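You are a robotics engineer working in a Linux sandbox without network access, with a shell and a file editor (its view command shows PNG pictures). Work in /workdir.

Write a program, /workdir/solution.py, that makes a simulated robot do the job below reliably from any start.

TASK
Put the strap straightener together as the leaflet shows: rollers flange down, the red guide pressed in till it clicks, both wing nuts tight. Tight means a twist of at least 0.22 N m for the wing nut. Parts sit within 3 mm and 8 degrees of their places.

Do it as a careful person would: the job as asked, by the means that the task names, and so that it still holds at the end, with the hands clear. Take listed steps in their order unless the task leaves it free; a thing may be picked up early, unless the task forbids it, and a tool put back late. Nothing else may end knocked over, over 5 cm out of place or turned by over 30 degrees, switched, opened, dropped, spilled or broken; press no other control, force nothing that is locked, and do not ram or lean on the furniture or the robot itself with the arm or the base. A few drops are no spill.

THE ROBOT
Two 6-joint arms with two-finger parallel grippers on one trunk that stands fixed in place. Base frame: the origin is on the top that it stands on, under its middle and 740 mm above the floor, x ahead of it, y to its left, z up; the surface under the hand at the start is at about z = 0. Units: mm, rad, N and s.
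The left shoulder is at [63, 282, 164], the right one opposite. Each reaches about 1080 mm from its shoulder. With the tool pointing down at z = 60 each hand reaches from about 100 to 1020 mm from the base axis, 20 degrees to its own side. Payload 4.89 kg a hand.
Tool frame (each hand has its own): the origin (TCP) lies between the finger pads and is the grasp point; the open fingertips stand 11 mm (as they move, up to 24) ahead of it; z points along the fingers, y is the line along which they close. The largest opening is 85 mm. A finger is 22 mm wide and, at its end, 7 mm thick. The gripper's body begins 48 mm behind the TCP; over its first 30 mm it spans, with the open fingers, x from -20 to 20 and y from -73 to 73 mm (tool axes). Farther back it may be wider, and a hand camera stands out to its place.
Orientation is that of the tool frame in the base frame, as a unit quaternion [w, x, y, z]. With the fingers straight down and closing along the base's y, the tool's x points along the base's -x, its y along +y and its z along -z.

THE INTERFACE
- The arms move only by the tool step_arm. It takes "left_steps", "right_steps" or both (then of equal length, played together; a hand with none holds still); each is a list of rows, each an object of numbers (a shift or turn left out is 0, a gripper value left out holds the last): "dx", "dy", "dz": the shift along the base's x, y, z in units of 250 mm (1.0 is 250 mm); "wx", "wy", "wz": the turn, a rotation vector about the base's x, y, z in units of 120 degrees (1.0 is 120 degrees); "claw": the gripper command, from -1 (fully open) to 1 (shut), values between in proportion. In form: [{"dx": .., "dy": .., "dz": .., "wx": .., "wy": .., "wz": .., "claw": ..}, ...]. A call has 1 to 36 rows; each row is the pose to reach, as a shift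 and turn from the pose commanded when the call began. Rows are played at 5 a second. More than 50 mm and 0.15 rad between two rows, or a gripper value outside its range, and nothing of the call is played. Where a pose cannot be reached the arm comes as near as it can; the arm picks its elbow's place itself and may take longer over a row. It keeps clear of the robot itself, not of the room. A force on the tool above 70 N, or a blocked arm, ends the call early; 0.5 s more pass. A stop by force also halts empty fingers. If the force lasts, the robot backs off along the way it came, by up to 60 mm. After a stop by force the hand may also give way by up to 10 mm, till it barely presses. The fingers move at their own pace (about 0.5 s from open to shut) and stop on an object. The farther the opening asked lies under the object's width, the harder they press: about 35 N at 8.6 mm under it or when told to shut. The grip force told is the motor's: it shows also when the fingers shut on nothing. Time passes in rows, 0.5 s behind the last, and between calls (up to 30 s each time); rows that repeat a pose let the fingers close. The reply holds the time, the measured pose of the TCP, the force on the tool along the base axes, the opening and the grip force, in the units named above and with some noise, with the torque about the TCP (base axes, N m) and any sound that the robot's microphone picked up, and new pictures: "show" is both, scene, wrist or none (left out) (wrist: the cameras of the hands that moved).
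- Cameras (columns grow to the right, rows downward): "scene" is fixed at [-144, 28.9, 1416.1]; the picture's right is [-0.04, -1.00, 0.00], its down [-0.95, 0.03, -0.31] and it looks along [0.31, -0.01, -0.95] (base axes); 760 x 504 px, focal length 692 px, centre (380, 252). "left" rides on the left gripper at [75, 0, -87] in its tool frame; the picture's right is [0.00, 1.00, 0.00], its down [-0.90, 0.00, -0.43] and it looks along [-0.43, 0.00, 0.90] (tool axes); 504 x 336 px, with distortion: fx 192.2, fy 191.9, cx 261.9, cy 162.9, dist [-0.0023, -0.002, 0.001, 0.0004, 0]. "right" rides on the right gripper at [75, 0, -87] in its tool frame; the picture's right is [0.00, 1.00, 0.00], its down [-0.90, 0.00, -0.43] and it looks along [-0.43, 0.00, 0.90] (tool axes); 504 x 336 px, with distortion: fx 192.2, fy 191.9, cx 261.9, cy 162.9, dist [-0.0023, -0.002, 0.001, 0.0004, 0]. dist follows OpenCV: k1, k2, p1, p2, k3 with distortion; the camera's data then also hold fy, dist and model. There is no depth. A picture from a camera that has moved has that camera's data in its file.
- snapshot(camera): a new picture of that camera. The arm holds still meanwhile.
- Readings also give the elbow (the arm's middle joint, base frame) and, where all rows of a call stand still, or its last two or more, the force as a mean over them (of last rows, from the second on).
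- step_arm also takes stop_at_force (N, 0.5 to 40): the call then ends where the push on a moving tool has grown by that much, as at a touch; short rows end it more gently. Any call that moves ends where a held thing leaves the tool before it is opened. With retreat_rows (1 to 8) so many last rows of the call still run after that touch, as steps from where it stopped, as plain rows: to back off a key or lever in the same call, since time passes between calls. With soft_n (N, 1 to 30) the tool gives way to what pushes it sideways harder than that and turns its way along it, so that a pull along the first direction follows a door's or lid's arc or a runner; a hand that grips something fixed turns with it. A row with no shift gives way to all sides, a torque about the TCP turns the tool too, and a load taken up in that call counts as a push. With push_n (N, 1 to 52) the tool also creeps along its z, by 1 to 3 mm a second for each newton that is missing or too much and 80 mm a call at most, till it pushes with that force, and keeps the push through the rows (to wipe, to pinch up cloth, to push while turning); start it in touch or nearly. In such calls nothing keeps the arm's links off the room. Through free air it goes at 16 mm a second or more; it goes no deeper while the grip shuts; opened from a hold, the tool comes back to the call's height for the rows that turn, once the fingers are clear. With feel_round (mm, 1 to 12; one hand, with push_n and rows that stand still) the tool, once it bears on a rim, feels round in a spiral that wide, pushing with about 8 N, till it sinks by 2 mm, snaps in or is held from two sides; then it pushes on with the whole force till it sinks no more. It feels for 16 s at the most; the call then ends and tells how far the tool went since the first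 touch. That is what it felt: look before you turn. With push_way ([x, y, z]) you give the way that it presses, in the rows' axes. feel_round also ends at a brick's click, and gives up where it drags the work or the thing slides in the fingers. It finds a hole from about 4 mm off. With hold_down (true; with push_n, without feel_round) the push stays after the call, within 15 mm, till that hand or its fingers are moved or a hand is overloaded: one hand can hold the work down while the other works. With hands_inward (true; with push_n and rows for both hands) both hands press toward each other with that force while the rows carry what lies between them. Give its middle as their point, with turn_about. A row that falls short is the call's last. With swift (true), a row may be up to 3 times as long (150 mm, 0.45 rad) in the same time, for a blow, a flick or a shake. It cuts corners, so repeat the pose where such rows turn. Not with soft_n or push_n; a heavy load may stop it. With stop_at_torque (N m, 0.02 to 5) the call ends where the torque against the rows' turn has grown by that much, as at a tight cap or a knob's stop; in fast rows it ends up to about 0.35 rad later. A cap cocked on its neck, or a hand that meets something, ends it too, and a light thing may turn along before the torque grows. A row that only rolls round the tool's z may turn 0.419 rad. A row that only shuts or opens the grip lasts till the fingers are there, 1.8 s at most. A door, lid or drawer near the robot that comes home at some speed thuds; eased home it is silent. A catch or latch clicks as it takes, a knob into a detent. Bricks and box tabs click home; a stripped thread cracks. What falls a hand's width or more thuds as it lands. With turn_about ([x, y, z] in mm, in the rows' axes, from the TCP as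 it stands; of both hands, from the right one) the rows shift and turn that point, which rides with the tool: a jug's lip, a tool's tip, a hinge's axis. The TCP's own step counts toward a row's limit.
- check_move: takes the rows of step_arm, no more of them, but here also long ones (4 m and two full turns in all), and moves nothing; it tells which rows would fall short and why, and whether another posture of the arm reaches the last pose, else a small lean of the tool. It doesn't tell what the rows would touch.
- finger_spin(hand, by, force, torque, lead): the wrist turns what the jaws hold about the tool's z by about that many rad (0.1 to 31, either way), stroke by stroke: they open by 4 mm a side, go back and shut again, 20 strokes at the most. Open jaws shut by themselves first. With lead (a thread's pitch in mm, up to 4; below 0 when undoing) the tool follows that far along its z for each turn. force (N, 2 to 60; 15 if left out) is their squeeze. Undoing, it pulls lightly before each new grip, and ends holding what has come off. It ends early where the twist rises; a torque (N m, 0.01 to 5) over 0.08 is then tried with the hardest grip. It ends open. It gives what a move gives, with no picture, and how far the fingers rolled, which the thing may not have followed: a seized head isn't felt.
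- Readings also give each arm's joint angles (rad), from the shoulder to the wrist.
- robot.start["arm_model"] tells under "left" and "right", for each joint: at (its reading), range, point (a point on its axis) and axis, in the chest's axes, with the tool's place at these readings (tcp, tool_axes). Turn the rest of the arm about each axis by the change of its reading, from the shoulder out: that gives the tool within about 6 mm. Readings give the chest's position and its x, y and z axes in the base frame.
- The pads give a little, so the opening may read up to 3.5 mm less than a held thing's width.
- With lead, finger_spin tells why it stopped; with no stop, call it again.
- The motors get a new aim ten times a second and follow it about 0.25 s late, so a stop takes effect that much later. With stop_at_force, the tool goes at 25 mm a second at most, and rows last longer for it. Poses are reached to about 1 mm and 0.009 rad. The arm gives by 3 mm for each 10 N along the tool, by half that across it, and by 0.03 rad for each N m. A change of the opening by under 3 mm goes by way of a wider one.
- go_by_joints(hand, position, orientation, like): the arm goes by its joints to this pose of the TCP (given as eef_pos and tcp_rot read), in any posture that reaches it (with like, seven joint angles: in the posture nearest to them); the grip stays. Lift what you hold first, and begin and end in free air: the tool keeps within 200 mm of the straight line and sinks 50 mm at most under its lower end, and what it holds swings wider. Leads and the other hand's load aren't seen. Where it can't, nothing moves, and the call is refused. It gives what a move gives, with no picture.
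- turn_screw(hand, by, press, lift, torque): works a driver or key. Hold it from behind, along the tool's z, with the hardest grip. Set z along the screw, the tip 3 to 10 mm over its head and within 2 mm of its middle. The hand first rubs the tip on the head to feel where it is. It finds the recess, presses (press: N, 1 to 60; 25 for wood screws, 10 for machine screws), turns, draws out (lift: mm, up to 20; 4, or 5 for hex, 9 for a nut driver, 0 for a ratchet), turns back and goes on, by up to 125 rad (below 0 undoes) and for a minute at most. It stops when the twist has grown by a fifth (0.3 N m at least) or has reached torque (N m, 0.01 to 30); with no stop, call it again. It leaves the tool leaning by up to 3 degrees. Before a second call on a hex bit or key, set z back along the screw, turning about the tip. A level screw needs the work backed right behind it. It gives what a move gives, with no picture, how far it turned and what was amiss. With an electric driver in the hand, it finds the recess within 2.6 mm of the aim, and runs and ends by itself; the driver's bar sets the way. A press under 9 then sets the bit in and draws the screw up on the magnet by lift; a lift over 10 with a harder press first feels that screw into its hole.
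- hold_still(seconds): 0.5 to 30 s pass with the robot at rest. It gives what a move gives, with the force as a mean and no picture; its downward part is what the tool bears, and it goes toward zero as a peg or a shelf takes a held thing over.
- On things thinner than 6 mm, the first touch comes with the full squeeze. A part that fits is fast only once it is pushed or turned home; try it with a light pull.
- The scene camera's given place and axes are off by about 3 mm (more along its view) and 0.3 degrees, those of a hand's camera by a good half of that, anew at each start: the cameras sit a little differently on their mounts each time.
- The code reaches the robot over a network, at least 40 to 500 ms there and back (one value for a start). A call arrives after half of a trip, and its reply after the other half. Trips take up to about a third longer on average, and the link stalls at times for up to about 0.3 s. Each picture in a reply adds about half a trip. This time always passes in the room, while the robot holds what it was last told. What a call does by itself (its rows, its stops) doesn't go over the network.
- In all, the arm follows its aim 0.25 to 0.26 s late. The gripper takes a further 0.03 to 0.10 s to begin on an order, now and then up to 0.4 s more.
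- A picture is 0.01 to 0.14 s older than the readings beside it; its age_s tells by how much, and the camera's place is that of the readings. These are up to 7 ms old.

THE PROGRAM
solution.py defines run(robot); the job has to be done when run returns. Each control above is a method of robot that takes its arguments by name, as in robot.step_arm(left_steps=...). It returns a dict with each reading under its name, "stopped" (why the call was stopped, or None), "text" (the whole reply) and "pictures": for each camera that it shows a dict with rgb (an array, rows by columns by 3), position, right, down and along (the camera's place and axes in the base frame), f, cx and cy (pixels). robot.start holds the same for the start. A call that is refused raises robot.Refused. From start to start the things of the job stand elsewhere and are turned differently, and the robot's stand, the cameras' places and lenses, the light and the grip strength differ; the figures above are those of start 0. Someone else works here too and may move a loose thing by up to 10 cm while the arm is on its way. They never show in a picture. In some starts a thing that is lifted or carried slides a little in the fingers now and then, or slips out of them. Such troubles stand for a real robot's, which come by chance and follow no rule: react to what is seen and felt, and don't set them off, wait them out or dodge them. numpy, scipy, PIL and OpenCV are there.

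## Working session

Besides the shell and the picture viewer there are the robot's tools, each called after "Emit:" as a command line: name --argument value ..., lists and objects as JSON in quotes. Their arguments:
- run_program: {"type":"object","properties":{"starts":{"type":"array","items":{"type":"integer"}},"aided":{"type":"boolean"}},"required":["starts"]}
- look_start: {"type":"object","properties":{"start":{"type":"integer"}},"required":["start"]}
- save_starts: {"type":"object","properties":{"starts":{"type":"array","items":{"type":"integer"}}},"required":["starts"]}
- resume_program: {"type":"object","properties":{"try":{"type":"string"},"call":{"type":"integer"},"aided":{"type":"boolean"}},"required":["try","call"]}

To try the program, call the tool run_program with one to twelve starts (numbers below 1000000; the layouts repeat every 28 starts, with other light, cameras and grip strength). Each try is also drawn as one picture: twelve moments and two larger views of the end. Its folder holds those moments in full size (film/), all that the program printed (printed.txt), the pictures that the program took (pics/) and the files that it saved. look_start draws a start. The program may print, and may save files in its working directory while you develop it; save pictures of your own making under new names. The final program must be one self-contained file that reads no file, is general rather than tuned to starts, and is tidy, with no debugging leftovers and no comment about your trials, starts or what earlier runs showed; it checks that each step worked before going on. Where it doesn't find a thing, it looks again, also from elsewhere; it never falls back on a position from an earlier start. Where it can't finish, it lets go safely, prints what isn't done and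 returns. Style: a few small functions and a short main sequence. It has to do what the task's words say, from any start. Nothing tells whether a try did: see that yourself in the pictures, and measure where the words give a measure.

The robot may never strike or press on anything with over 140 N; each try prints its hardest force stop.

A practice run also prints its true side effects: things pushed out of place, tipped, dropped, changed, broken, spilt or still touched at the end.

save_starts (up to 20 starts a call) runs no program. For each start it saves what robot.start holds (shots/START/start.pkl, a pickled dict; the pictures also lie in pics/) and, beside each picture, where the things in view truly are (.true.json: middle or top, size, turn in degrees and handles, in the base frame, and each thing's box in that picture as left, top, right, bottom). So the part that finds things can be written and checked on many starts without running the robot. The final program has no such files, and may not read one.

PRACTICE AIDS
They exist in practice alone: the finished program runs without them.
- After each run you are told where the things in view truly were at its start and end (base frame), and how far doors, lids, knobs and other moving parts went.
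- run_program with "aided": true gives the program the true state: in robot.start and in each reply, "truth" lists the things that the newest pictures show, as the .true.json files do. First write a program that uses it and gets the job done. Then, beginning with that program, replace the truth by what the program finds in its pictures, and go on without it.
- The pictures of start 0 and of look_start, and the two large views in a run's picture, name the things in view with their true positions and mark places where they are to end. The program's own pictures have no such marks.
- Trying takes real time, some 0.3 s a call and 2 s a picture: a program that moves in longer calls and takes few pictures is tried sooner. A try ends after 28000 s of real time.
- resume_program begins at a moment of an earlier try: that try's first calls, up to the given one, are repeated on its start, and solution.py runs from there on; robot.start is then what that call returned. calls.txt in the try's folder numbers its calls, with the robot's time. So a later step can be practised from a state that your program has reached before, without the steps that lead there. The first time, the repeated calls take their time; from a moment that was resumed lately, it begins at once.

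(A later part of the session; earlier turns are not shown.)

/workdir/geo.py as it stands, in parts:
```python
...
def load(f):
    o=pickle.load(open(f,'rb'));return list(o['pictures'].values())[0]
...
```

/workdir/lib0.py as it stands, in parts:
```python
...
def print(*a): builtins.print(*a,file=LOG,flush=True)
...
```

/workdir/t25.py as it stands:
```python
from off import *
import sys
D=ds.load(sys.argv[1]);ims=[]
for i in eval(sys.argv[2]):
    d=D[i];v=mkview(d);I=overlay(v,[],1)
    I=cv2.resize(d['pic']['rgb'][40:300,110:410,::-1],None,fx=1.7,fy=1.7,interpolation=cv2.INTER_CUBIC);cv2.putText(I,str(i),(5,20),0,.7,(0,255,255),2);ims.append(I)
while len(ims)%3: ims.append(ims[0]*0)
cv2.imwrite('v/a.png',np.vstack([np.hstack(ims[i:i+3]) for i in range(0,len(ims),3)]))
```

```bash
cd /workdir; cat t26.py; python3 t26.py 026 | tail -30; python3 - <<'E'
import pickle
D=pickle.load(open('/workdir/runs/026_start19/data.pkl','rb'))
print(D[20]['truth'][:3])
E
```

```text
import glob,re,sys,collections
out=collections.defaultdict(list)
for f in sorted(glob.glob(f'runs/{sys.argv[1]}*/log.txt')):
    kind=None;t0=0
    for l in open(f):
        t=float(l.split()[0])
        if ' PLAN ' in l: kind=l.split()[2][:3];m=re.findall(r'\[([^\]]*)\]',l);place=[float(x) for x in m[1].split(',')]
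        if 'PIC' in l and 'insert/look' in l: t0=t
        if 'insert/press' in l and "'push_n': 10" in l:
            z=float(re.search(r'\} \[([^\]]*)\]',l).group(1).split(',')[2]);w=re.search(r'first touch: \[([^\]]*)\]',l)
            w=[float(x) for x in w.group(1).split(',')] if w else [0,0,0]
            out[kind].append('%s:%.0fs/%.1f/%.0f%s%s'%(f.split('start')[1].split('/')[0],t-t0,(w[0]**2+w[1]**2)**.5,w[2],'' if abs(z-place[2])<2.5 else '/S%.0f'%(z-place[2]),'' if 'it sank' in l else '!'))
for k,v in out.items(): print(k,' '.join(v))
axl 10:11s/0.8/-10 10:10s/1.3/0 10:11s/2.4/-11 10:13s/1.9/0 10:10s/3.1/-12 11:13s/0.7/-0 11:8s/1.5/-11 11:13s/1.2/-0 11:8s/0.2/-10 11:8s/0.7/-10 12:12s/2.0/-12 12:13s/0.2/-10 12:13s/1.6/-11 12:17s/2.3/-11 12:24s/3.1/-7/S4! 14:16s/1.3/-0 14:10s/1.8/-11 14:13s/1.6/-0 14:13s/3.4/-11/S5 15:9s/0.2/-10 15:11s/2.8/-11 15:12s/4.5/-8/S-12 15:11s/1.3/-8/S10 15:10s/2.1/-11 16:12s/1.6/-0 16:9s/0.2/-10 16:14s/3.3/-8/S10 16:9s/0.4/-10 16:13s/1.3/-0 17:9s/0.3/-10 17:16s/3.1/-12 17:10s/1.7/-0 17:9s/2.1/-11 17:14s/2.8/-1 18:6s/0.5/-9 18:11s/1.2/-0 18:9s/0.4/-10 18:8s/2.0/-12 18:11s/0.7/-3/S-14 19:8s/0.6/-9 19:10s/0.4/-10 19:12s/2.5/-11 19:23s/1.4/0! 19:23s/0.7/-0! 20:8s/0.8/-10 20:12s/1.3/-0 20:9s/0.8/-10 20:22s/4.3/-7! 21:17s/1.6/-0 21:12s/2.7/-11 21:14s/1.2/-0 21:10s/0.3/-10 21:8s/0.6/-10 22:14s/3.3/-1 22:9s/0.4/-10 22:11s/1.5/-12 22:9s/0.9/-10/S-3
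whi 10:19s/2.3/-35 10:15s/1.8/0 10:14s/1.4/0 11:23s/2.2/-1/S20! 11:21s/1.5/0/S34! 11:22s/0.9/0/S34! 11:22s/1.0/-0/S34! 11:22s/3.8/0/S21! 11:16s/1.6/-35 11:14s/1.1/0 12:17s/1.6/0 12:24s/1.6/-0/S37! 12:17s/2.8/0 12:26s/6.2/-4/S3! 17:14s/1.4/0 18:13s/2.0/0 18:24s/2.0/-2/S19! 18:24s/2.9/-0/S18! 18:11s/1.4/-14/S18 18:14s/2.7/-14/S18 18:22s/3.3/-1/S18! 18:17s/1.8/-0 19:22s/1.6/0/S36! 19:15s/2.1/0 19:23s/3.1/0! 19:23s/1.2/-0/S46! 19:22s/0.8/0/S46! 19:22s/0.7/-0/S46! 19:22s/0.4/-0/S45! 19:27s/0.9/-0/S45! 19:27s/1.0/0/S45! 19:20s/1.6/0/S44! 19:21s/1.3/0/S45! 19:23s/0.8/-0/S45! 19:28s/1.2/0/S45! 19:23s/0.4/-1/S46! 19:21s/1.6/-0/S46! 19:21s/1.0/0/S46! 19:21s/0.5/0/S46! 19:21s/1.0/0/S46! 19:23s/1.3/-1/S46! 19:21s/0.4/-0/S46! 19:19s/3.6/-39/S7 21:17s/1.6/0 21:26s/0.7/0/S34! 21:12s/2.1/0 21:17s/1.6/0
ora 10:17s/2.1/0 10:11s/1.2/0 11:12s/2.1/0 11:14s/1.5/0 12:17s/3.2/-35 17:18s/0.5/-35 18:14s/1.9/-35 18:12s/2.0/0 19:27s/1.0/-0! 19:33s/2.2/-0! 21:16s/2.3/0 21:14s/1.7/0
spa 10:17s/1.8/-0 10:9s/1.2/-42 11:12s/1.8/0 11:13s/1.4/-42 12:16s/1.4/-0 12:17s/2.0/-1 18:13s/2.2/-0 18:15s/1.1/-0 19:13s/1.2/-0 19:13s/2.2/-1 21:15s/1.6/-1/S6
gui 10:12s/1.9/-10 11:9s/1.1/-9 18:7s/0.4/-1 19:12s/1.2/-9
cov 10:21s/2.0/-1/S4 11:23s/1.3/-2/S3! 18:16s/2.2/-3 19:25s/0.8/-1/S4!
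win 10:12s/4.8/-8 10:8s/1.9/-6 11:11s/0.1/-0 11:8s/0.4/-6 18:13s/1.4/-2/S-3 18:17s/1.8/-3/S-4 19:10s/0.6/-0 19:9s/1.4/-6
[{'name': 'straightener base', 'centre': [255.0, 51.0, 30.0], 'size': [255.0, 80.0, 60.0], 'yaw': -82.0, 'tilt': 0, 'foot_top_z': [0.0, 60.0]}, {'name': 'roller', 'centre': [379.0, 285.0, 11.0], 'size': [36.0, 34.0, 21.0], 'yaw': -156.0, 'tilt': 0, 'foot_top_z': [0.0, 21.0]}, {'name': 'axle', 'centre': [241.0, 342.0, 28.0], 'size': [8.0, 8.0, 46.0], 'yaw': -110.0, 'tilt': 0, 'foot_top_z': [5.0, 51.0]}]
```

```bash
cd /workdir; ./ev 026_start17 300 1200 200 | grep -v "pick_up/look\|THINGS" | head -90
```

```text
 306.0 r pick_up/grip/step {} [327.2, 185.8, 31.2] w 31.6 F [0.0, 0.4, 1.0] 
 312.6 TROUBLE insert DROPPED white roller 5 at [241.9, 28.3, 125.0, 89.7, 0.0]
 323.4 SHOWS white roller 4 0.02
 323.4 PLAN whi(255,41,35 y249 t96 s0) 0.83 right RELAY [262.1, 61.1, 47.6, 69.2, -56.2] [335.1, 133.1, 30.1, 0.0, 39.5] w 32 crowd 0
 339.9 PLAN whi(254,40,35 y250 t96 s0) 0.78 right RELAY [260.9, 59.3, 47.6, 70.0, -56.2] [335.1, 133.1, 30.1, 0.0, 39.5] w 32 crowd 1
 351.7 r pick_up/grip/step {} [262.2, 59.6, 47.0] w 31.9 F [5.2, -0.7, 0.3] 
 361.2 r set_down/go/step {'stop_at_force': 3} [335.4, 131.8, 29.6] w 31.9 F [0.0, 0.3, 1.0] stopped in row 6 (right hand): TOUCH
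 376.4 SHOWS white roller 4 -0.01
 376.4 PLAN whi(349,130,10 y76 t0 s0) 0.76 right seat [349.3, 130.3, 31.5, 90.8, 0.0] [240.8, 27.3, 49.5, 89.9, 0.0] w 32 crowd 0
 392.5 PLAN whi(348,130,10 y85 t0 s0) 0.75 right seat [348.5, 130.5, 31.5, 85.0, 0.0] [240.8, 27.3, 49.5, 89.9, 0.0] w 32 crowd 0
 403.5 r pick_up/grip/step {} [348.6, 130.1, 32.3] w 31.0 F [-0.2, 0.9, 0.2] 
 407.7 PIC 49 insert/insert/look [241.8, 28.7, 122.8, 90.3, -0.0] ('roller', [1.3, -0.2, -20.8], 0)
 421.8 r insert/insert/press/step {'push_n': 10, 'feel_round': 4} [242.2, 25.8, 49.5] w 31.0 F [-1.2, 0.6, 1.2] stopped in row 4 (right hand): it sank and bears again, or is held from two sides;  the 
 424.6 PIC 50 look [243.5, 25.5, 125.2, 90.8, 0.8]
 424.6 SHOWS white roller 1 0.84
 424.6 PLAN ora(168,-182,10 y26 t0 s0) 0.82 right seat [171.0, -178.9, 31.0, 40.9, -11.2] [271.6, -1.9, 49.0, -15.0, -11.2] w 32 crowd 0
 430.8 PLAN ora(167,-182,10 y40 t0 s0) 0.82 right seat [170.3, -178.6, 31.0, 40.3, -11.2] [271.6, -1.9, 49.0, -15.0, -11.2] w 32 crowd 0
 441.4 r pick_up/grip/step {} [169.7, -178.5, 31.0] w 31.7 F [-0.8, -0.8, 2.4] 
 446.5 PIC 53 insert/insert/look [271.0, -1.6, 124.5, -14.9, -10.9] ('roller', [0.9, -0.2, -20.7], 0)
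 464.0 r insert/insert/press/step {'push_n': 10, 'feel_round': 4} [271.7, -1.6, 48.9] w 31.7 F [0.0, 0.9, 0.8] stopped in row 4 (right hand): it sank and bears again, or is held from two sides;  the r
 467.0 PIC 54 look [270.3, -1.8, 125.3, -14.8, -13.0]
 467.0 SHOWS orange roller 1 0.79
 467.0 PLAN whi(255,340,10 y-127 t0 s0) 0.66 right seat [255.4, 339.7, 31.5, 82.7, 0.0] [239.9, -28.9, 49.5, 75.1, 0.0] w 32 crowd 3
 474.6 PLAN whi(255,340,10 y-127 t0 s0) 0.75 right seat [254.9, 339.9, 31.5, 82.7, 0.0] [239.9, -28.9, 49.5, 75.1, 0.0] w 32 crowd 3
 486.0 r pick_up/grip/step {} [255.3, 340.7, 31.4] w 32.1 F [-0.5, 0.5, 0.3] 
 493.6 TROUBLE insert DROPPED white roller 7 at [243.0, -29.4, 94.3, 75.1, 0.0]
 505.7 SHOWS white roller 4 0.04
 505.7 PLAN whi(253,-41,35 y147 t96 s0) 0.78 right RELAY [270.8, -52.6, 47.6, -33.3, -56.2] [337.1, 141.0, 30.1, 330.0, 39.5] w 32 crowd 31
 520.0 PLAN whi(252,-41,35 y148 t96 s0) 0.61 right RELAY [269.5, -51.8, 47.6, -32.1, -56.2] [337.1, 141.0, 30.1, 330.0, 39.5] w 32 crowd 31
 528.4 r pick_up/go/step {'stop_at_force': 8} [279.8, -58.6, 56.9] w 46.1 F [-0.2, 0.1, 2.6] stopped in row 3 (right hand): TOUCH
 528.4 TROUBLE pick_up/go stopped in row 3 (right hand): TOUCH
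 544.2 SHOWS white roller 4 0.06
 544.2 PLAN whi(253,-41,35 y146 t96 s0) 0.77 right RELAY [269.1, -51.7, 51.0, 146.4, 45.0] [274.3, 202.7, 28.4, 150.0, -50.7] w 32 crowd 31
 554.6 PLAN whi(254,-42,35 y144 t96 s0) 0.43 right RELAY [269.5, -53.6, 51.0, 144.3, 45.0] [274.3, 202.7, 28.4, 150.0, -50.7] w 32 crowd 15
 559.0 TROUBLE pick_up the part has gone
 573.3 SHOWS white roller 4 0.09
 573.3 PLAN whi(253,-41,35 y146 t96 s0) 0.69 right RELAY [270.5, -52.9, 47.6, -33.8, -56.2] [337.1, 141.0, 30.1, 330.0, 39.5] w 32 crowd 46
 585.7 PLAN whi(252,-41,35 y146 t96 s0) 0.61 right RELAY [269.2, -52.5, 47.6, -33.6, -56.2] [337.1, 141.0, 30.1, 330.0, 39.5] w 32 crowd 46
 594.2 r pick_up/go/step {'stop_at_force': 8} [280.0, -57.4, 56.7] w 46.1 F [1.0, 0.9, 0.1] stopped in row 4 (right hand): TOUCH
 594.2 TROUBLE pick_up/go stopped in row 4 (right hand): TOUCH
 610.2 SHOWS white roller 4 0.05
 610.2 PLAN whi(344,288,10 y-9 t0 s0) 0.77 right RELAY [344.3, 287.8, 31.5, 66.2, 0.0] [290.0, 193.6, 31.5, 60.0, 0.0] w 32 crowd 0
 621.5 PLAN whi(347,288,10 y-9 t0 s0) 0.76 right RELAY [346.7, 288.3, 31.5, 66.2, 0.0] [290.0, 193.6, 31.5, 60.0, 0.0] w 32 crowd 0
 633.9 r pick_up/grip/step {} [346.6, 287.8, 31.0] w 32.0 F [-0.7, -0.7, 0.3] 
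 640.0 r set_down/go/step {'stop_at_force': 3} [288.9, 192.9, 30.8] w 32.0 F [-0.4, -0.5, 0.4] stopped in row 5 (right hand): TOUCH
 653.1 SHOWS white roller 4 0.06
 653.1 PLAN whi(289,193,10 y52 t0 s0) 0.75 right RELAY [288.5, 193.1, 31.5, 67.3, 0.0] [290.0, 193.7, 31.5, 60.0, 0.0] w 32 crowd 0
 666.4 PLAN whi(288,194,10 y52 t0 s0) 0.77 right RELAY [288.2, 193.8, 31.5, 67.3, 0.0] [290.0, 193.7, 31.5, 60.0, 0.0] w 32 crowd 0
 678.8 r pick_up/grip/step {} [288.5, 193.3, 31.7] w 31.4 F [-0.6, -0.6, 0.2] 
 684.4 r set_down/go/step {'stop_at_force': 3} [290.1, 195.2, 31.5] w 30.9 F [0.8, 0.1, 0.3] stopped in row 6 (right hand): TOUCH
 697.6 SHOWS white roller 4 0.05
 697.6 PLAN whi(290,195,10 y53 t0 s0) 0.74 right RELAY [289.7, 195.4, 31.5, 68.1, 0.0] [290.0, 193.8, 31.5, 60.0, 0.0] w 32 crowd 0
 710.7 PLAN whi(290,196,10 y64 t0 s0) 0.77 right RELAY [289.7, 195.8, 31.5, 64.2, 0.0] [290.0, 193.8, 31.5, 60.0, 0.0] w 32 crowd 0
 723.2 r pick_up/grip/step {} [289.0, 195.6, 31.7] w 30.5 F [0.3, -0.2, 0.6] 
 728.4 r set_down/go/step {'stop_at_force': 3} [290.1, 194.2, 31.9] w 30.5 F [0.8, -0.4, 0.1] stopped in row 5 (right hand): TOUCH
 741.4 SHOWS white roller 4 0.06
 741.4 PLAN whi(289,194,10 y50 t0 s0) 0.75 right RELAY [289.4, 194.2, 31.5, 65.0, 0.0] [290.0, 193.8, 31.5, 60.0, 0.0] w 32 crowd 0
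 754.2 PLAN whi(289,195,10 y50 t0 s0) 0.77 right RELAY [289.1, 194.5, 31.5, 65.0, 0.0] [290.0, 193.8, 31.5, 60.0, 0.0] w 32 crowd 0
 766.9 r pick_up/grip/step {} [289.0, 195.1, 32.2] w 30.8 F [-0.4, -0.6, -0.4] 
 772.5 r set_down/go/step {'stop_at_force': 3} [290.1, 193.4, 31.9] w 30.8 F [-0.2, -0.7, -0.1] stopped in row 5 (right hand): TOUCH
 812.8 SHOWS white roller 4 0.06
 812.8 PLAN whi(289,193,10 y50 t0 s0) 0.76 right RELAY [289.4, 193.0, 31.5, 64.6, 0.0] [290.0, 193.9, 31.5, 60.0, 0.0] w 32 crowd 0
 849.0 PLAN whi(289,193,10 y50 t0 s0) 0.77 right RELAY [289.3, 193.2, 31.5, 64.6, 0.0] [290.0, 193.9, 31.5, 60.0, 0.0] w 32 crowd 0
 879.0 r pick_up/grip/step {} [288.5, 192.5, 31.6] w 31.5 F [1.0, -1.0, 0.6] 
 885.4 r set_down/go/step {'stop_at_force': 3} [290.2, 194.4, 30.9] w 31.5 F [0.2, 0.0, -0.5] stopped in row 5 (right hand): TOUCH
 903.5 SHOWS white roller 4 0.06
 903.5 PLAN whi(290,195,10 y50 t0 s0) 0.74 right RELAY [290.0, 195.1, 31.5, 64.7, 0.0] [290.0, 194.0, 31.5, 60.0, 0.0] w 32 crowd 0
 939.9 PLAN whi(290,195,10 y50 t0 s0) 0.76 right RELAY [290.1, 195.4, 31.5, 64.7, 0.0] [290.0, 194.0, 31.5, 60.0, 0.0] w 32 crowd 0
 967.2 r pick_up/grip/step {} [289.3, 194.6, 30.5] w 31.6 F [0.1, -0.2, -0.1] 
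 973.9 r set_down/go/step {'stop_at_force': 3} [291.5, 194.0, 30.4] w 31.6 F [-0.7, -0.5, 0.2] stopped in row 6 (right hand): TOUCH
 992.7 SHOWS white roller 4 0.05
 992.7 PLAN whi(291,195,10 y51 t0 s0) 0.75 right RELAY [291.3, 195.0, 31.5, 66.4, 0.0] [290.0, 194.0, 31.5, 60.0, 0.0] w 32 crowd 0
1028.7 PLAN whi(291,195,10 y62 t0 s0) 0.77 right RELAY [291.3, 195.1, 31.5, 61.6, 0.0] [290.0, 194.0, 31.5, 60.0, 0.0] w 32 crowd 0
1038.5 TROUBLE pick_up the part has gone
1058.4 SHOWS white roller 4 0.05
1058.4 PLAN whi(362,156,10 y80 t0 s0) 0.77 right RELAY [361.6, 156.0, 31.5, 64.5, 0.0] [290.0, 194.1, 31.5, 60.0, 0.0] w 32 crowd 0
1094.5 PLAN whi(362,156,10 y80 t0 s0) 0.77 right RELAY [361.5, 156.2, 31.5, 64.5, 0.0] [290.0, 194.1, 31.5, 60.0, 0.0] w 32 crowd 0
1113.2 r pick_up/grip/step {} [360.9, 156.7, 32.3] w 32.0 F [-0.1, -0.7, 3.3] 
1120.7 r set_down/go/step {'stop_at_force': 3} [290.3, 194.3, 32.5] w 32.0 F [0.0, 0.4, -0.1] stopped in row 6 (right hand): TOUCH
1126.0 END cpu 294
```

```bash
cd /workdir; python3 t25.py 026_start21 "[58,59,60,61]+[62,63]"; ./ev 026_start21 560 900 330 | grep -v "pick_up/look" | head -30
```

```text
 568.1 r pick_up/grip/step {} [196.4, -232.9, 31.7] w 16.7 F [-0.3, 0.3, -0.5] 
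 575.8 TROUBLE insert DROPPED spacer 10 at [281.7, 44.3, 125.0, 84.3, -11.2]
 587.9 SHOWS spacer 4 -0.13
 587.9 THINGS cov(401,22,17 y295 t0 s0) 0.74 win(359,-131,10 y138 t0 s0) 0.71 spa(432,-134,11 y19 t0 s0) 0.70 win(75,-58,10 y150 t0 s0) 0.67 gui(139,-138,16 y254 t0 s0) 0.58 axl(517,382,4 y-87 t90 s0) 0.66 spa(286,-424,26 y-91 t90 s0) 0.49 spa(235,-424,26 y-98 t90 s0) 0.46 axl(512,366,28 y-171 t0 s0) 0.52
 587.9 PLAN spa(432,-134,11 y19 t0 s0) 0.70 right seat [432.3, -133.9, 32.3, 18.9, 0.0] [282.6, 40.0, 50.3, 24.3, 0.0] w 16 crowd 0
 600.5 PLAN spa(433,-134,11 y19 t0 s0) 0.72 right seat [433.1, -133.9, 32.3, 18.9, 0.0] [282.6, 40.0, 50.3, 24.3, 0.0] w 16 crowd 0
 611.9 r pick_up/grip/step {} [433.8, -133.5, 33.5] w 16.9 F [-0.3, 0.2, 0.5] 
 616.8 PIC 64 insert/insert/look [285.9, 37.6, 124.4, 24.2, 0.3] ('brass spacer', [-2.1, 0.2, -22.4], 1)
 631.5 r insert/insert/press/step {'push_n': 10, 'feel_round': 4} [284.2, 39.1, 56.7] w 16.9 F [-0.3, 0.6, 0.2] stopped in row 4 (right hand): it sank and bears again, or is held from two sides;  the right tool went since the first touch: [1.1, -1.2, -0.9]
 634.5 PIC 65 look [284.7, 39.7, 125.2, 25.2, -0.4]
 634.5 SHOWS spacer 1 0.26
 640.0 PIC 66 pick_up/find/sweep/looks/look [470.9, -284.4, 400.1, 90.0, 0.1]
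 656.3 THINGS cov(401,22,17 y295 t0 s0) 0.78 win(359,-131,10 y139 t0 s0) 0.72 win(75,-58,10 y150 t0 s0) 0.67 gui(139,-138,16 y253 t0 s0) 0.59 axl(517,382,4 y-87 t90 s0) 0.66 axl(512,366,28 y-171 t0 s0) 0.52
 689.1 THINGS cov(401,22,17 y295 t0 s0) 0.71 win(75,-59,10 y151 t0 s0) 0.69 win(359,-131,10 y-41 t0 s0) 0.63 gui(139,-138,16 y71 t0 s0) 0.63 whi(6,36,17 y353 t96 s0) 0.47 win(100,481,10 y47 t0 s0) 0.35 axl(517,382,4 y-87 t90 s0) 0.66 axl(512,366,28 y-171 t0 s0) 0.52
 719.2 PIC 80 pick_up/find/sweep/looks/look [471.5, 215.7, 398.0, -89.7, 0.2]
 735.6 THINGS cov(400,21,17 y-65 t0 s0) 0.74 win(359,-132,10 y-41 t0 s0) 0.65 gui(139,-139,16 y76 t0 s0) 0.59 axl(517,382,4 y-86 t90 s0) 0.66 win(75,-61,10 y151 t0 s0) 0.56 axl(511,365,28 y-171 t0 s0) 0.56 axl(235,-150,28 y170 t0 s0) 0.51 spa(286,-424,26 y-92 t90 s0) 0.40 whi(6,36,17 y353 t96 s0) 0.47 win(100,481,10 y47 t0 s0) 0
 767.2 THINGS cov(401,21,17 y-65 t0 s0) 0.65 gui(140,-140,16 y-109 t0 s0) 0.61 win(358,-132,10 y-41 t0 s0) 0.59 win(76,-60,10 y151 t0 s0) 0.56 whi(149,682,35 y401 t96 s0) 0.67 axl(84,605,22 y48 t90 s0) 0.43 axl(100,478,4 y-42 t90 s0) 0.43 axl(517,382,4 y-86 t90 s0) 0.66 axl(511,365,28 y-171 t0 s0) 0.56 spa(286,-424,26 y-92 t90 s
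 794.3 PLAN spa(286,-424,26 y-92 t90 s0) 0.40 right RELAY [286.6, -404.8, 43.5, 88.3, -45.0] [328.7, -228.5, 30.0, 120.0, 45.0] w 16 crowd 70
 800.6 TROUBLE pick_up/refind the part is not where it was seen
 816.1 THINGS cov(401,22,17 y295 t0 s0) 0.74 win(359,-131,10 y139 t0 s0) 0.74 win(75,-58,10 y151 t0 s0) 0.68 gui(139,-138,16 y74 t0 s0) 0.57 whi(149,682,35 y401 t96 s0) 0.67 axl(84,605,22 y48 t90 s0) 0.43 axl(100,478,4 y-42 t90 s0) 0.43 axl(517,382,4 y-86 t90 s0) 0.66 axl(511,365,28 y-171 t0 s0) 0.56 whi(6,36,17 y353 t96 s0) 0.4
 826.7 PIC 98 pick_up/find/sweep/looks/look [470.6, -283.4, 398.1, 89.9, 0.0]
 843.0 THINGS cov(401,22,17 y295 t0 s0) 0.77 win(359,-131,10 y140 t0 s0) 0.73 win(75,-58,10 y150 t0 s0) 0.66 gui(139,-138,16 y73 t0 s0) 0.58 whi(149,682,35 y401 t96 s0) 0.67 axl(84,605,22 y48 t90 s0) 0.43 axl(100,478,4 y-42 t90 s0) 0.43 axl(517,382,4 y-86 t90 s0) 0.66 axl(511,365,28 y-171 t0 s0) 0.56 whi(6,36,17 y353 t96 s0) 0.4
```

View /workdir/v/a.png

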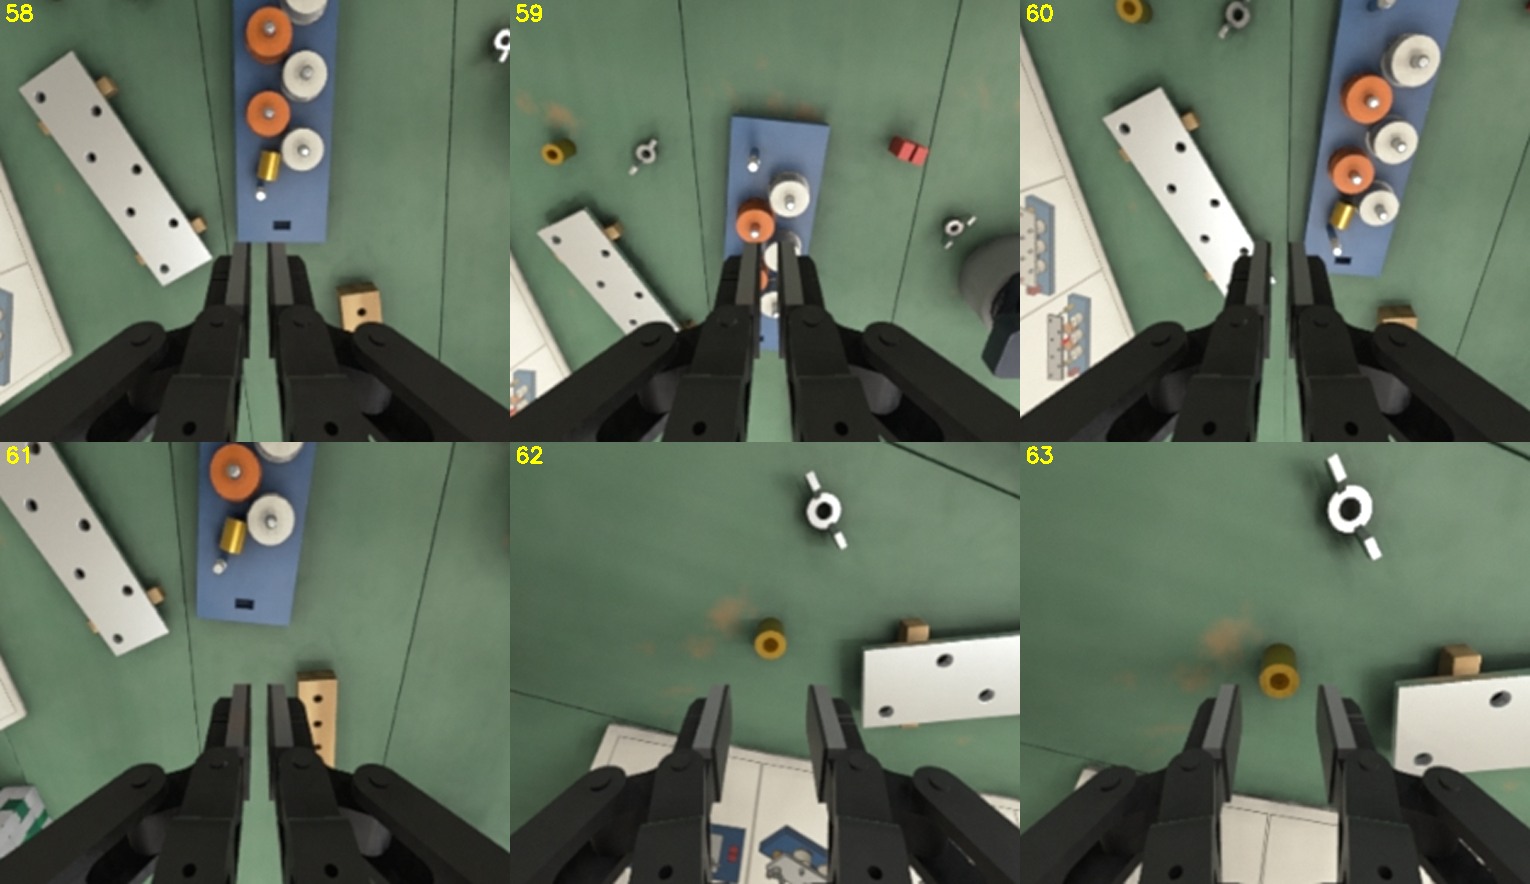

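```bash
cd /workdir; ./ev 026_start22 100 800 200 | grep -v "pick_up/look\|THINGS\|SHOWS" | head -50; python3 t25.py 026_start22 "[17,18,35,36,39,40,41,42,43]"
```

```text
 103.1 l insert/insert/press/step {'push_n': 10, 'feel_round': 4} [231.9, 72.4, 53.9] w 7.7 F [0.5, 1.7, 1.2] stopped in row 4 (left hand): it sank and bears again, or is held from two sides;  the lef
 105.8 PIC 14 look [231.9, 72.1, 125.8, -76.1, -12.0]
 105.8 PLAN axl(92,192,28 y156 t0 s0) 0.84 left seat [84.2, 186.9, 53.7, -144.0, -22.5] [250.7, 45.1, 55.7, 223.6, -22.5] w 8 crowd 3
 112.1 PLAN axl(92,192,28 y146 t0 s0) 0.86 left seat [87.8, 190.1, 53.8, -153.8, -11.2] [253.3, 49.2, 55.8, 208.6, -11.2] w 8 crowd 5
 123.2 l pick_up/grip/step {} [87.5, 190.0, 53.7] w 8.0 F [-0.6, 0.5, 0.2] 
 128.3 TROUBLE insert DROPPED axle 1 at [116.0, 168.0, 124.8, -153.2, -11.5]
 139.5 PLAN axl(81,221,28 y88 t0 s0) 0.70 left seat [82.3, 216.0, 53.8, -76.8, -11.2] [258.5, 46.7, 55.8, -76.3, -11.2] w 8 crowd 3
 152.3 PLAN axl(80,221,28 y88 t0 s0) 0.82 left seat [81.5, 216.3, 53.8, -76.8, -11.2] [258.5, 46.7, 55.8, -76.3, -11.2] w 8 crowd 4
 162.4 l pick_up/grip/step {} [81.4, 216.3, 53.2] w 7.9 F [-1.4, 0.7, 0.4] 
 166.8 PIC 23 insert/insert/look [258.4, 48.6, 125.5, -76.3, -10.9] ('axle', [1.1, -0.6, -24.7], 0)
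 175.4 l insert/insert/press/step {'push_n': 10, 'feel_round': 4} [258.9, 46.9, 55.0] w 7.9 F [0.0, 0.1, 0.6] stopped in row 4 (left hand): it sank and bears again, or is held from two sides;  the lef
 178.4 PIC 24 look [257.9, 46.9, 125.4, -76.3, -12.2]
 195.5 PLAN axl(69,248,28 y-51 t0 s0) 0.84 right seat [69.1, 248.2, 54.3, 144.3, 0.0] [229.7, 24.0, 56.3, 133.7, 0.0] w 8 crowd 5
 213.9 CALIB right 0.88 [ 2.2 -0.9 -3.9] [230.7, 23.4, 0.0, -91.3, 0.0]
 220.1 PLAN axl(70,248,28 y-51 t0 s0) 0.78 right seat [73.7, 244.8, 53.8, 144.3, 11.2] [233.9, 20.0, 55.8, 133.7, 11.2] w 8 crowd 1
 230.4 r pick_up/grip/step {} [74.3, 244.5, 54.7] w 8.0 F [-1.3, 0.3, 0.0] 
 234.8 PIC 31 insert/insert/look [230.7, 20.7, 123.2, 133.6, 11.4] ('axle', [1.8, -0.3, -27.1], 0)
 245.7 r insert/insert/press/step {'push_n': 10, 'feel_round': 4} [233.9, 20.3, 56.0] w 8.0 F [0.5, 0.0, 0.2] stopped in row 4 (right hand): it sank and bears again, or is held from two sides;  the ri
 248.6 PIC 32 look [233.8, 21.6, 125.1, 133.6, 11.2]
 248.6 PLAN axl(58,275,28 y172 t0 s0) 0.60 right seat [62.2, 271.7, 53.8, 142.2, 11.2] [260.0, -7.8, 55.8, 133.7, 11.2] w 8 crowd 3
 254.4 PLAN axl(58,274,28 y30 t0 s0) 0.67 right seat [61.3, 270.7, 53.8, 134.8, 11.2] [260.0, -7.8, 55.8, 133.7, 11.2] w 8 crowd 2
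 264.6 r pick_up/grip/step {} [61.4, 270.2, 54.4] w 8.2 F [-0.3, 0.7, -0.2] 
 270.5 TROUBLE insert DROPPED axle 3 at [136.3, 165.1, 124.9, 134.4, 11.5]
 281.0 PLAN axl(149,180,4 y-160 t90 s0) 0.70 right seat [171.5, 188.0, 25.5, 20.3, -45.0] [267.6, -23.5, 54.0, 118.8, 45.0] w 8 crowd 0
 298.1 TROUBLE pick_up/refind the part is not where it was seen
 312.0 PLAN axl(130,172,4 y-69 t90 s0) 0.68 right seat [137.6, 151.7, 26.8, -69.5, -33.8] [276.7, -16.5, 51.6, 148.8, 56.2] w 8 crowd 2
 348.8 PLAN axl(133,172,4 y-70 t90 s0) 0.70 left seat [140.9, 149.9, 25.5, -69.7, -45.0] [276.0, 5.7, 54.0, 208.8, 45.0] w 8 crowd 0
 358.3 l pick_up/go/step {'stop_at_force': 8} [144.2, 141.2, 35.0] w 21.7 F [0.7, 0.2, 0.0] stopped in row 3 (left hand): TOUCH
 358.3 TROUBLE pick_up/go stopped in row 3 (left hand): TOUCH
 371.1 PLAN axl(131,172,4 y-67 t90 s0) 0.69 left seat [140.1, 149.9, 25.5, -66.8, -45.0] [237.6, -14.8, 54.0, 28.8, 45.0] w 8 crowd 15
 384.7 PLAN axl(132,173,4 y-70 t90 s0) 0.63 left seat [140.3, 150.8, 25.5, -69.7, -45.0] [275.2, 5.9, 54.0, 208.8, 45.0] w 8 crowd 15
 392.5 l pick_up/go/step {'stop_at_force': 8} [144.2, 141.6, 34.2] w 21.8 F [0.7, -0.5, 0.4] stopped in row 3 (left hand): TOUCH
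 392.5 TROUBLE pick_up/go stopped in row 3 (left hand): TOUCH
 416.0 PIC 56 pick_up/find/sweep/looks/look [469.1, 284.5, 397.2, -89.9, 0.2]
 462.9 PLAN axl(141,198,4 y20 t90 s0) 0.53 left seat [163.7, 206.3, 25.5, 20.1, -45.0] [237.5, -14.9, 54.0, 28.8, 45.0] w 8 crowd 0
 484.5 PLAN axl(140,198,4 y20 t90 s0) 0.59 left seat [163.0, 206.2, 25.5, 20.2, -45.0] [237.5, -14.9, 54.0, 28.8, 45.0] w 8 crowd 0
 494.3 l pick_up/grip/step {} [161.6, 205.8, 25.9] w 7.5 F [-0.2, 0.5, 0.4] 
 500.3 PIC 72 insert/insert/look [238.2, -16.3, 124.6, 28.9, 44.9] ('axle', [-0.1, -0.1, -30.4], 0)
 508.9 l insert/insert/press/step {'push_n': 10, 'feel_round': 4} [237.8, -15.2, 50.7] w 7.5 F [-0.1, 0.8, 1.5] stopped in row 4 (left hand): it sank and bears again, or is held from two sides;  the l
 511.7 PIC 73 look [237.5, -17.4, 126.2, 29.0, 45.9]
 518.4 PIC 74 pick_up/find/sweep/looks/look [470.4, 289.1, 399.4, -89.8, 0.3]
 564.2 PLAN axl(134,166,4 y-71 t90 s0) 0.65 left seat [141.4, 145.3, 26.8, 109.2, 33.8] [224.1, -53.2, 51.6, 253.7, -56.2] w 8 crowd 0
 587.0 PLAN axl(131,175,4 y109 t90 s0) 0.50 left seat [138.1, 154.7, 26.8, 108.5, 33.8] [224.1, -53.2, 51.6, 253.7, -56.2] w 8 crowd 2
 594.3 l pick_up/go/step {'stop_at_force': 8} [141.2, 146.4, 39.2] w 21.4 F [-0.3, 0.0, 0.8] stopped in row 2 (left hand): TOUCH
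 594.3 TROUBLE pick_up/go stopped in row 2 (left hand): TOUCH
 620.3 PIC 95 pick_up/find/sweep/looks/look [469.2, 286.7, 399.8, -90.3, -0.2]
 697.0 PIC 109 pick_up/find/sweep/looks/look [469.4, -212.5, 400.9, 90.2, 0.3]
 710.7 TROUBLE pick_up/approach/plan no grasp is in reach
```

View /workdir/v/a.png

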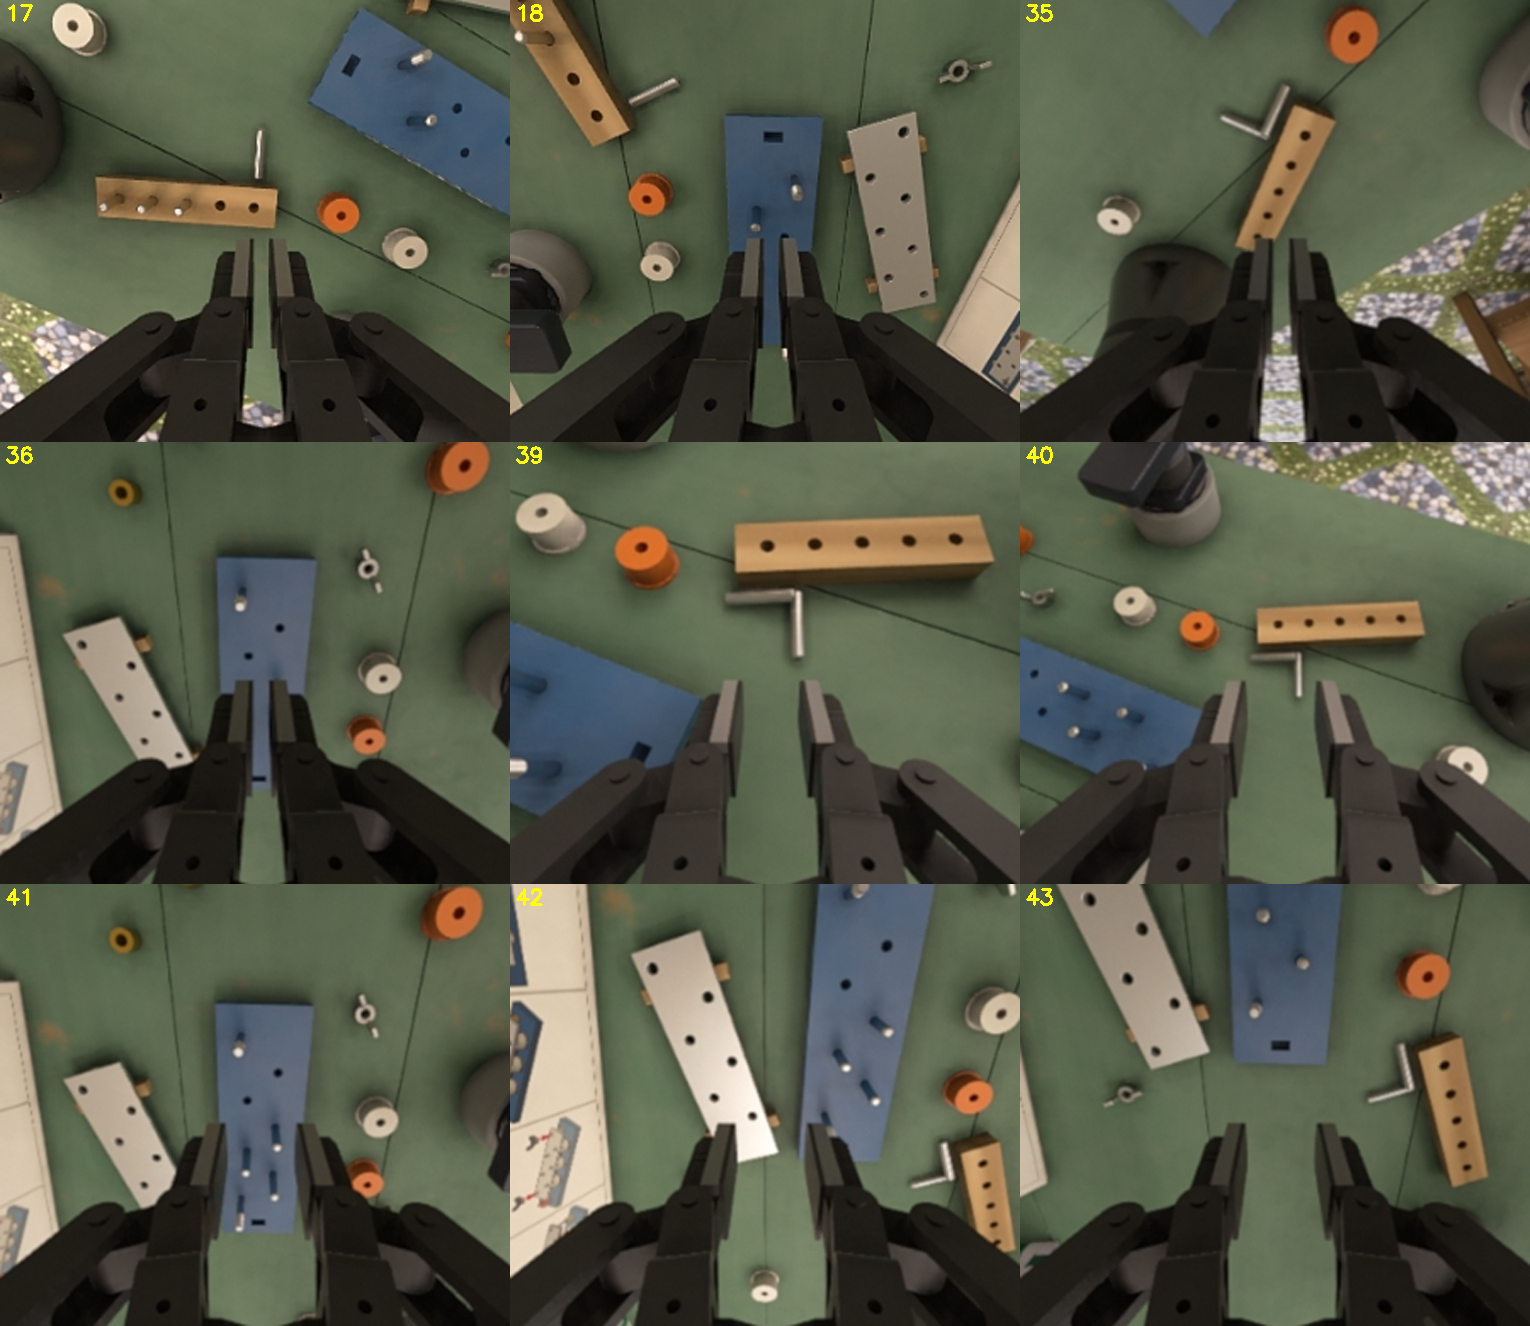

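```bash
cd /workdir; ./ev 026_start11 300 1500 200 | grep -v "pick_up/look\|THINGS\|SHOWS\|insert/look" | head -70
```

```text
 309.5 r insert/insert/press/step {'push_n': 10, 'feel_round': 4} [206.9, -156.1, 57.4] w 7.5 F [-0.2, -0.3, 0.9] stopped in row 4 (right hand): it sank and bears again, or is held from two sides;  th
 312.9 PIC 34 look [206.8, -156.2, 124.7, 148.3, 11.9]
 312.9 PLAN whi(189,127,10 y-135 t0 s0) 0.70 right seat [189.2, 126.9, 31.5, 120.0, 0.0] [175.0, -43.2, 49.5, 118.1, 0.0] w 32 crowd 0
 320.1 PLAN whi(189,128,10 y-135 t0 s0) 0.80 right seat [188.9, 127.7, 31.5, 120.0, 0.0] [175.0, -43.2, 49.5, 118.1, 0.0] w 32 crowd 0
 333.4 r pick_up/grip/step {} [188.2, 127.4, 31.9] w 32.0 F [0.5, -0.6, -0.4] 
 341.0 TROUBLE insert DROPPED white roller 5 at [173.2, -43.4, 103.0, 118.1, 0.0]
 355.9 TROUBLE pick_up/approach/plan no grasp is in reach
 379.5 PLAN whi(397,39,10 y12 t0 s0) 0.83 right seat [396.6, 39.4, 31.5, -2.9, 0.0] [175.4, -43.3, 49.5, -1.9, 0.0] w 32 crowd 16
 395.8 PLAN whi(397,40,10 y12 t0 s0) 0.85 right seat [397.0, 40.0, 31.5, -2.9, 0.0] [175.4, -43.3, 49.5, -1.9, 0.0] w 32 crowd 17
 408.7 r pick_up/grip/step {} [397.2, 40.9, 31.6] w 31.5 F [-0.2, 0.7, 0.6] 
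 436.4 r insert/insert/press/step {'push_n': 10, 'feel_round': 4} [177.4, -44.2, 70.0] w 30.8 F [-10.3, 0.5, 10.7]  the right tool went since the first touch: [1.8, -1.3, -0.6]
 459.8 r insert/insert/press/step {'push_n': 10, 'feel_round': 4} [178.3, -42.9, 83.7] w 30.8 F [0.7, 0.5, 7.7]  the right tool went since the first touch: [1.4, -0.6, 0.0]
 483.0 r insert/insert/press/step {'push_n': 10, 'feel_round': 4} [179.7, -41.8, 83.7] w 30.6 F [0.6, 0.7, 9.4]  the right tool went since the first touch: [0.9, -0.1, 0.0]
 506.1 r insert/insert/press/step {'push_n': 10, 'feel_round': 4} [177.2, -41.3, 83.6] w 30.6 F [-0.2, -0.1, 8.8]  the right tool went since the first touch: [0.9, -0.4, -0.1]
 530.2 r insert/insert/press/step {'push_n': 10, 'feel_round': 4} [173.7, -48.3, 70.2] w 30.6 F [3.5, 10.4, 6.7]  the right tool went since the first touch: [-1.4, -3.5, 0.3]
 532.1 TROUBLE insert/insert the part does not go in
 539.3 r set_down/go/step {'stop_at_force': 3} [397.2, 40.2, 31.1] w 30.6 F [0.5, -0.5, -0.1] stopped in row 6 (right hand): TOUCH
 556.0 PLAN ora(222,-255,10 y86 t0 s0) 0.83 right seat [225.7, -252.4, 31.0, 41.1, -11.2] [212.6, -64.8, 49.0, -2.0, -11.2] w 32 crowd 0
 568.1 PLAN ora(222,-256,10 y32 t0 s0) 0.83 right seat [225.3, -252.2, 31.0, 46.9, -11.2] [212.6, -64.8, 49.0, -2.0, -11.2] w 32 crowd 0
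 580.8 r pick_up/grip/step {} [225.8, -252.2, 30.4] w 32.1 F [-0.2, 0.6, 0.3] 
 598.1 r insert/insert/press/step {'push_n': 10, 'feel_round': 4} [213.8, -66.4, 48.9] w 32.1 F [-2.0, 1.6, 1.0] stopped in row 4 (right hand): it sank and bears again, or is held from two sides;  the
 601.5 PIC 59 look [214.4, -66.8, 124.8, -1.0, -11.8]
 601.5 PLAN whi(172,-51,28 y46 t0 s0) 0.85 right seat [172.3, -50.7, 49.5, -43.8, 0.0] [187.3, -98.1, 49.5, 88.0, 0.0] w 32 crowd 30
 608.5 PLAN whi(173,-50,28 y46 t0 s0) 0.96 right seat [172.7, -50.5, 49.5, -43.8, 0.0] [187.3, -98.1, 49.5, 88.0, 0.0] w 32 crowd 27
 620.7 r pick_up/grip/step {} [172.2, -50.1, 50.6] w 30.3 F [-0.3, 0.6, -0.2] 
 630.9 TROUBLE insert DROPPED white roller 7 at [187.8, -96.9, 101.6, 88.0, 0.0]
 645.3 PLAN whi(397,41,10 y11 t0 s0) 0.81 right seat [392.4, 39.7, 31.0, 11.4, 11.2] [183.9, -100.1, 49.0, 28.1, 11.2] w 32 crowd 1
 658.4 PLAN whi(397,41,10 y11 t0 s0) 0.83 right seat [392.8, 40.4, 31.0, 11.4, 11.2] [183.9, -100.1, 49.0, 28.1, 11.2] w 32 crowd 1
 671.5 r pick_up/grip/step {} [392.0, 40.2, 31.3] w 32.0 F [0.1, 0.6, -0.3] 
 692.5 r insert/insert/press/step {'push_n': 10, 'feel_round': 4} [184.2, -101.2, 49.5] w 32.0 F [-1.2, -0.2, 1.0] stopped in row 4 (right hand): it sank and bears again, or is held from two sides;  t
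 695.7 PIC 69 look [184.3, -102.2, 125.4, 28.2, 9.8]
 713.4 PLAN ora(202,-326,10 y4 t0 s0) 0.82 left seat [204.1, -321.6, 31.0, -116.1, 11.2] [225.7, -118.8, 49.0, 178.1, 11.2] w 32 crowd 0
 720.5 PLAN ora(203,-327,10 y-114 t0 s0) 0.81 left seat [205.2, -323.1, 31.0, -114.1, 11.2] [218.0, -115.3, 49.0, -46.9, 11.2] w 32 crowd 1
 733.3 l pick_up/grip/step {} [205.9, -323.1, 31.6] w 31.6 F [0.7, 1.2, -0.4] 
 741.7 TROUBLE insert DROPPED orange roller 8 at [217.1, -117.1, 125.0, -46.9, 11.2]
 755.1 PLAN ora(215,-173,28 y-124 t180 s0) 0.82 left RELAY [228.4, -182.6, 47.4, -33.9, -45.0] [272.9, 96.7, 35.1, 0.0, 39.3] w 32 crowd 0
 768.1 PLAN ora(214,-172,28 y-124 t180 s0) 0.81 left RELAY [228.0, -181.3, 47.4, -33.9, -45.0] [272.9, 96.7, 35.1, 0.0, 39.3] w 32 crowd 0
 782.3 l pick_up/grip/step {} [228.9, -181.5, 47.1] w 35.4 F [0.1, 0.6, -0.1] 
 791.4 l set_down/go/step {'stop_at_force': 3} [272.1, 96.5, 35.9] w 35.4 F [-0.8, -0.3, 0.7] stopped in row 6 (left hand): TOUCH
 809.5 PLAN ora(291,97,17 y181 t96 s0) 0.74 left RELAY [311.8, 97.4, 29.6, 1.5, -56.2] [305.1, -293.6, 30.1, 0.0, 39.5] w 32 crowd 1
 818.9 l pick_up/approach/travel/go/step {} [375.8, 99.1, 156.4] w 46.0 F [0.1, 0.1, 0.0] stopped in row 19 (left hand): the arm was blocked (hand on something outside);  the left wrist leant on somet
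 818.9 TROUBLE pick_up/approach/travel/go stopped in row 19 (left hand): the arm was blocked (hand on something outside)
 820.5 l let_go/grip/step {} [375.9, 98.9, 155.9] w 51.0 F [0.2, 0.0, 0.3]  the left wrist leant on something, up to 11 N
 843.6 PLAN ora(289,97,17 y181 t96 s0) 0.75 left RELAY [310.4, 97.2, 29.6, 1.3, -56.2] [305.1, -293.7, 30.1, 0.0, 39.5] w 32 crowd 1
 883.2 l pick_up/approach/travel/go/step {} [375.2, 98.0, 153.1] w 46.0 F [0.4, 0.4, -0.4] stopped in row 20 (left hand): the arm was blocked (hand on something outside);  the left wrist leant on some
 883.2 TROUBLE pick_up/approach/travel/go stopped in row 20 (left hand): the arm was blocked (hand on something outside)
 884.6 l let_go/grip/step {} [374.8, 97.8, 153.9] w 50.5 F [-0.5, 0.3, -1.5]  the left wrist leant on something, up to 12 N
 905.8 PLAN ora(290,97,17 y182 t96 s0) 0.76 left RELAY [310.8, 97.9, 29.6, 2.3, -56.2] [305.1, -293.7, 30.1, 0.0, 39.5] w 32 crowd 1
 929.8 l pick_up/approach/travel/go/step {} [376.0, 98.4, 154.3] w 46.1 F [0.0, 0.0, 0.1] stopped in row 20 (left hand): the arm was blocked (hand on something outside);  the left wrist leant on somet
 929.8 TROUBLE pick_up/approach/travel/go stopped in row 20 (left hand): the arm was blocked (hand on something outside)
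 931.4 l let_go/grip/step {} [376.4, 98.3, 154.8] w 51.0 F [0.8, 0.1, -0.9]  the left wrist leant on something, up to 17 N
 951.8 PLAN ora(290,97,17 y182 t96 s0) 0.76 left RELAY [310.6, 97.5, 29.6, 2.5, -56.2] [305.1, -293.8, 30.1, 0.0, 39.5] w 32 crowd 1
 991.5 l pick_up/approach/travel/go/step {} [371.4, 99.5, 158.7] w 46.0 F [0.3, 0.4, 0.1] stopped in row 20 (left hand): the arm was blocked (hand on something outside);  the left wrist leant on somet
 991.5 TROUBLE pick_up/approach/travel/go stopped in row 20 (left hand): the arm was blocked (hand on something outside)
 993.2 l let_go/grip/step {} [370.5, 99.7, 158.4] w 50.4 F [0.1, -0.3, -0.7]  the left wrist leant on something, up to 9 N
1014.5 PLAN ora(289,97,17 y182 t96 s0) 0.78 left RELAY [310.4, 97.7, 29.6, 2.0, -56.2] [305.1, -293.8, 30.1, 0.0, 39.5] w 32 crowd 1
1044.2 l pick_up/approach/travel/go/step {} [368.7, 99.8, 161.0] w 46.2 F [-0.2, 0.8, 0.4] stopped in row 21 (left hand): the arm was blocked (hand on something outside);  the left wrist leant on some
1044.2 TROUBLE pick_up/approach/travel/go stopped in row 21 (left hand): the arm was blocked (hand on something outside)
1065.2 PLAN ora(290,96,17 y181 t96 s0) 0.78 left RELAY [310.6, 97.0, 29.6, 1.3, -56.2] [305.1, -293.8, 30.1, 0.0, 39.5] w 32 crowd 1
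1104.1 l pick_up/approach/travel/go/step {} [371.6, 98.4, 155.1] w 46.1 F [0.1, 0.3, 0.4] stopped in row 19 (left hand): the arm was blocked (hand on something outside);  the left wrist leant on somet
1104.1 TROUBLE pick_up/approach/travel/go stopped in row 19 (left hand): the arm was blocked (hand on something outside)
1105.7 l let_go/grip/step {} [370.6, 98.6, 155.1] w 50.8 F [0.2, -0.6, -0.1]  the left wrist leant on something, up to 8 N
1124.4 PLAN ora(289,97,17 y182 t96 s0) 0.76 left RELAY [310.3, 97.4, 29.6, 2.4, -56.2] [305.1, -293.8, 30.1, 0.0, 39.5] w 32 crowd 1
1153.5 l pick_up/approach/travel/go/step {} [372.2, 99.4, 149.6] w 46.0 F [0.2, 1.0, -0.4] stopped in row 21 (left hand): the arm was blocked (hand on something outside);  the left wrist leant on some
1153.5 TROUBLE pick_up/approach/travel/go stopped in row 21 (left hand): the arm was blocked (hand on something outside)
1175.8 PLAN ora(289,96,17 y178 t96 s0) 0.77 left RELAY [310.1, 95.7, 29.6, -2.1, -56.2] [305.1, -293.7, 30.1, 0.0, 39.5] w 32 crowd 1
1208.8 l pick_up/approach/travel/go/step {} [369.4, 92.4, 138.2] w 45.7 F [-0.4, 0.0, -0.4] stopped in row 20 (left hand): the arm was blocked;  the left wrist leant on something, up to 52 N
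1208.8 TROUBLE pick_up/approach/travel/go stopped in row 20 (left hand): the arm was blocked
1230.1 PLAN ora(289,97,17 y180 t96 s0) 0.77 left RELAY [310.4, 96.6, 29.6, 0.2, -56.2] [305.1, -293.7, 30.1, 0.0, 39.5] w 32 crowd 1
1247.2 l pick_up/approach/travel/go/step {} [367.1, 97.3, 67.9] w 46.2 F [-0.3, -0.3, -0.9]  the left wrist leant on something, up to 16 N
```

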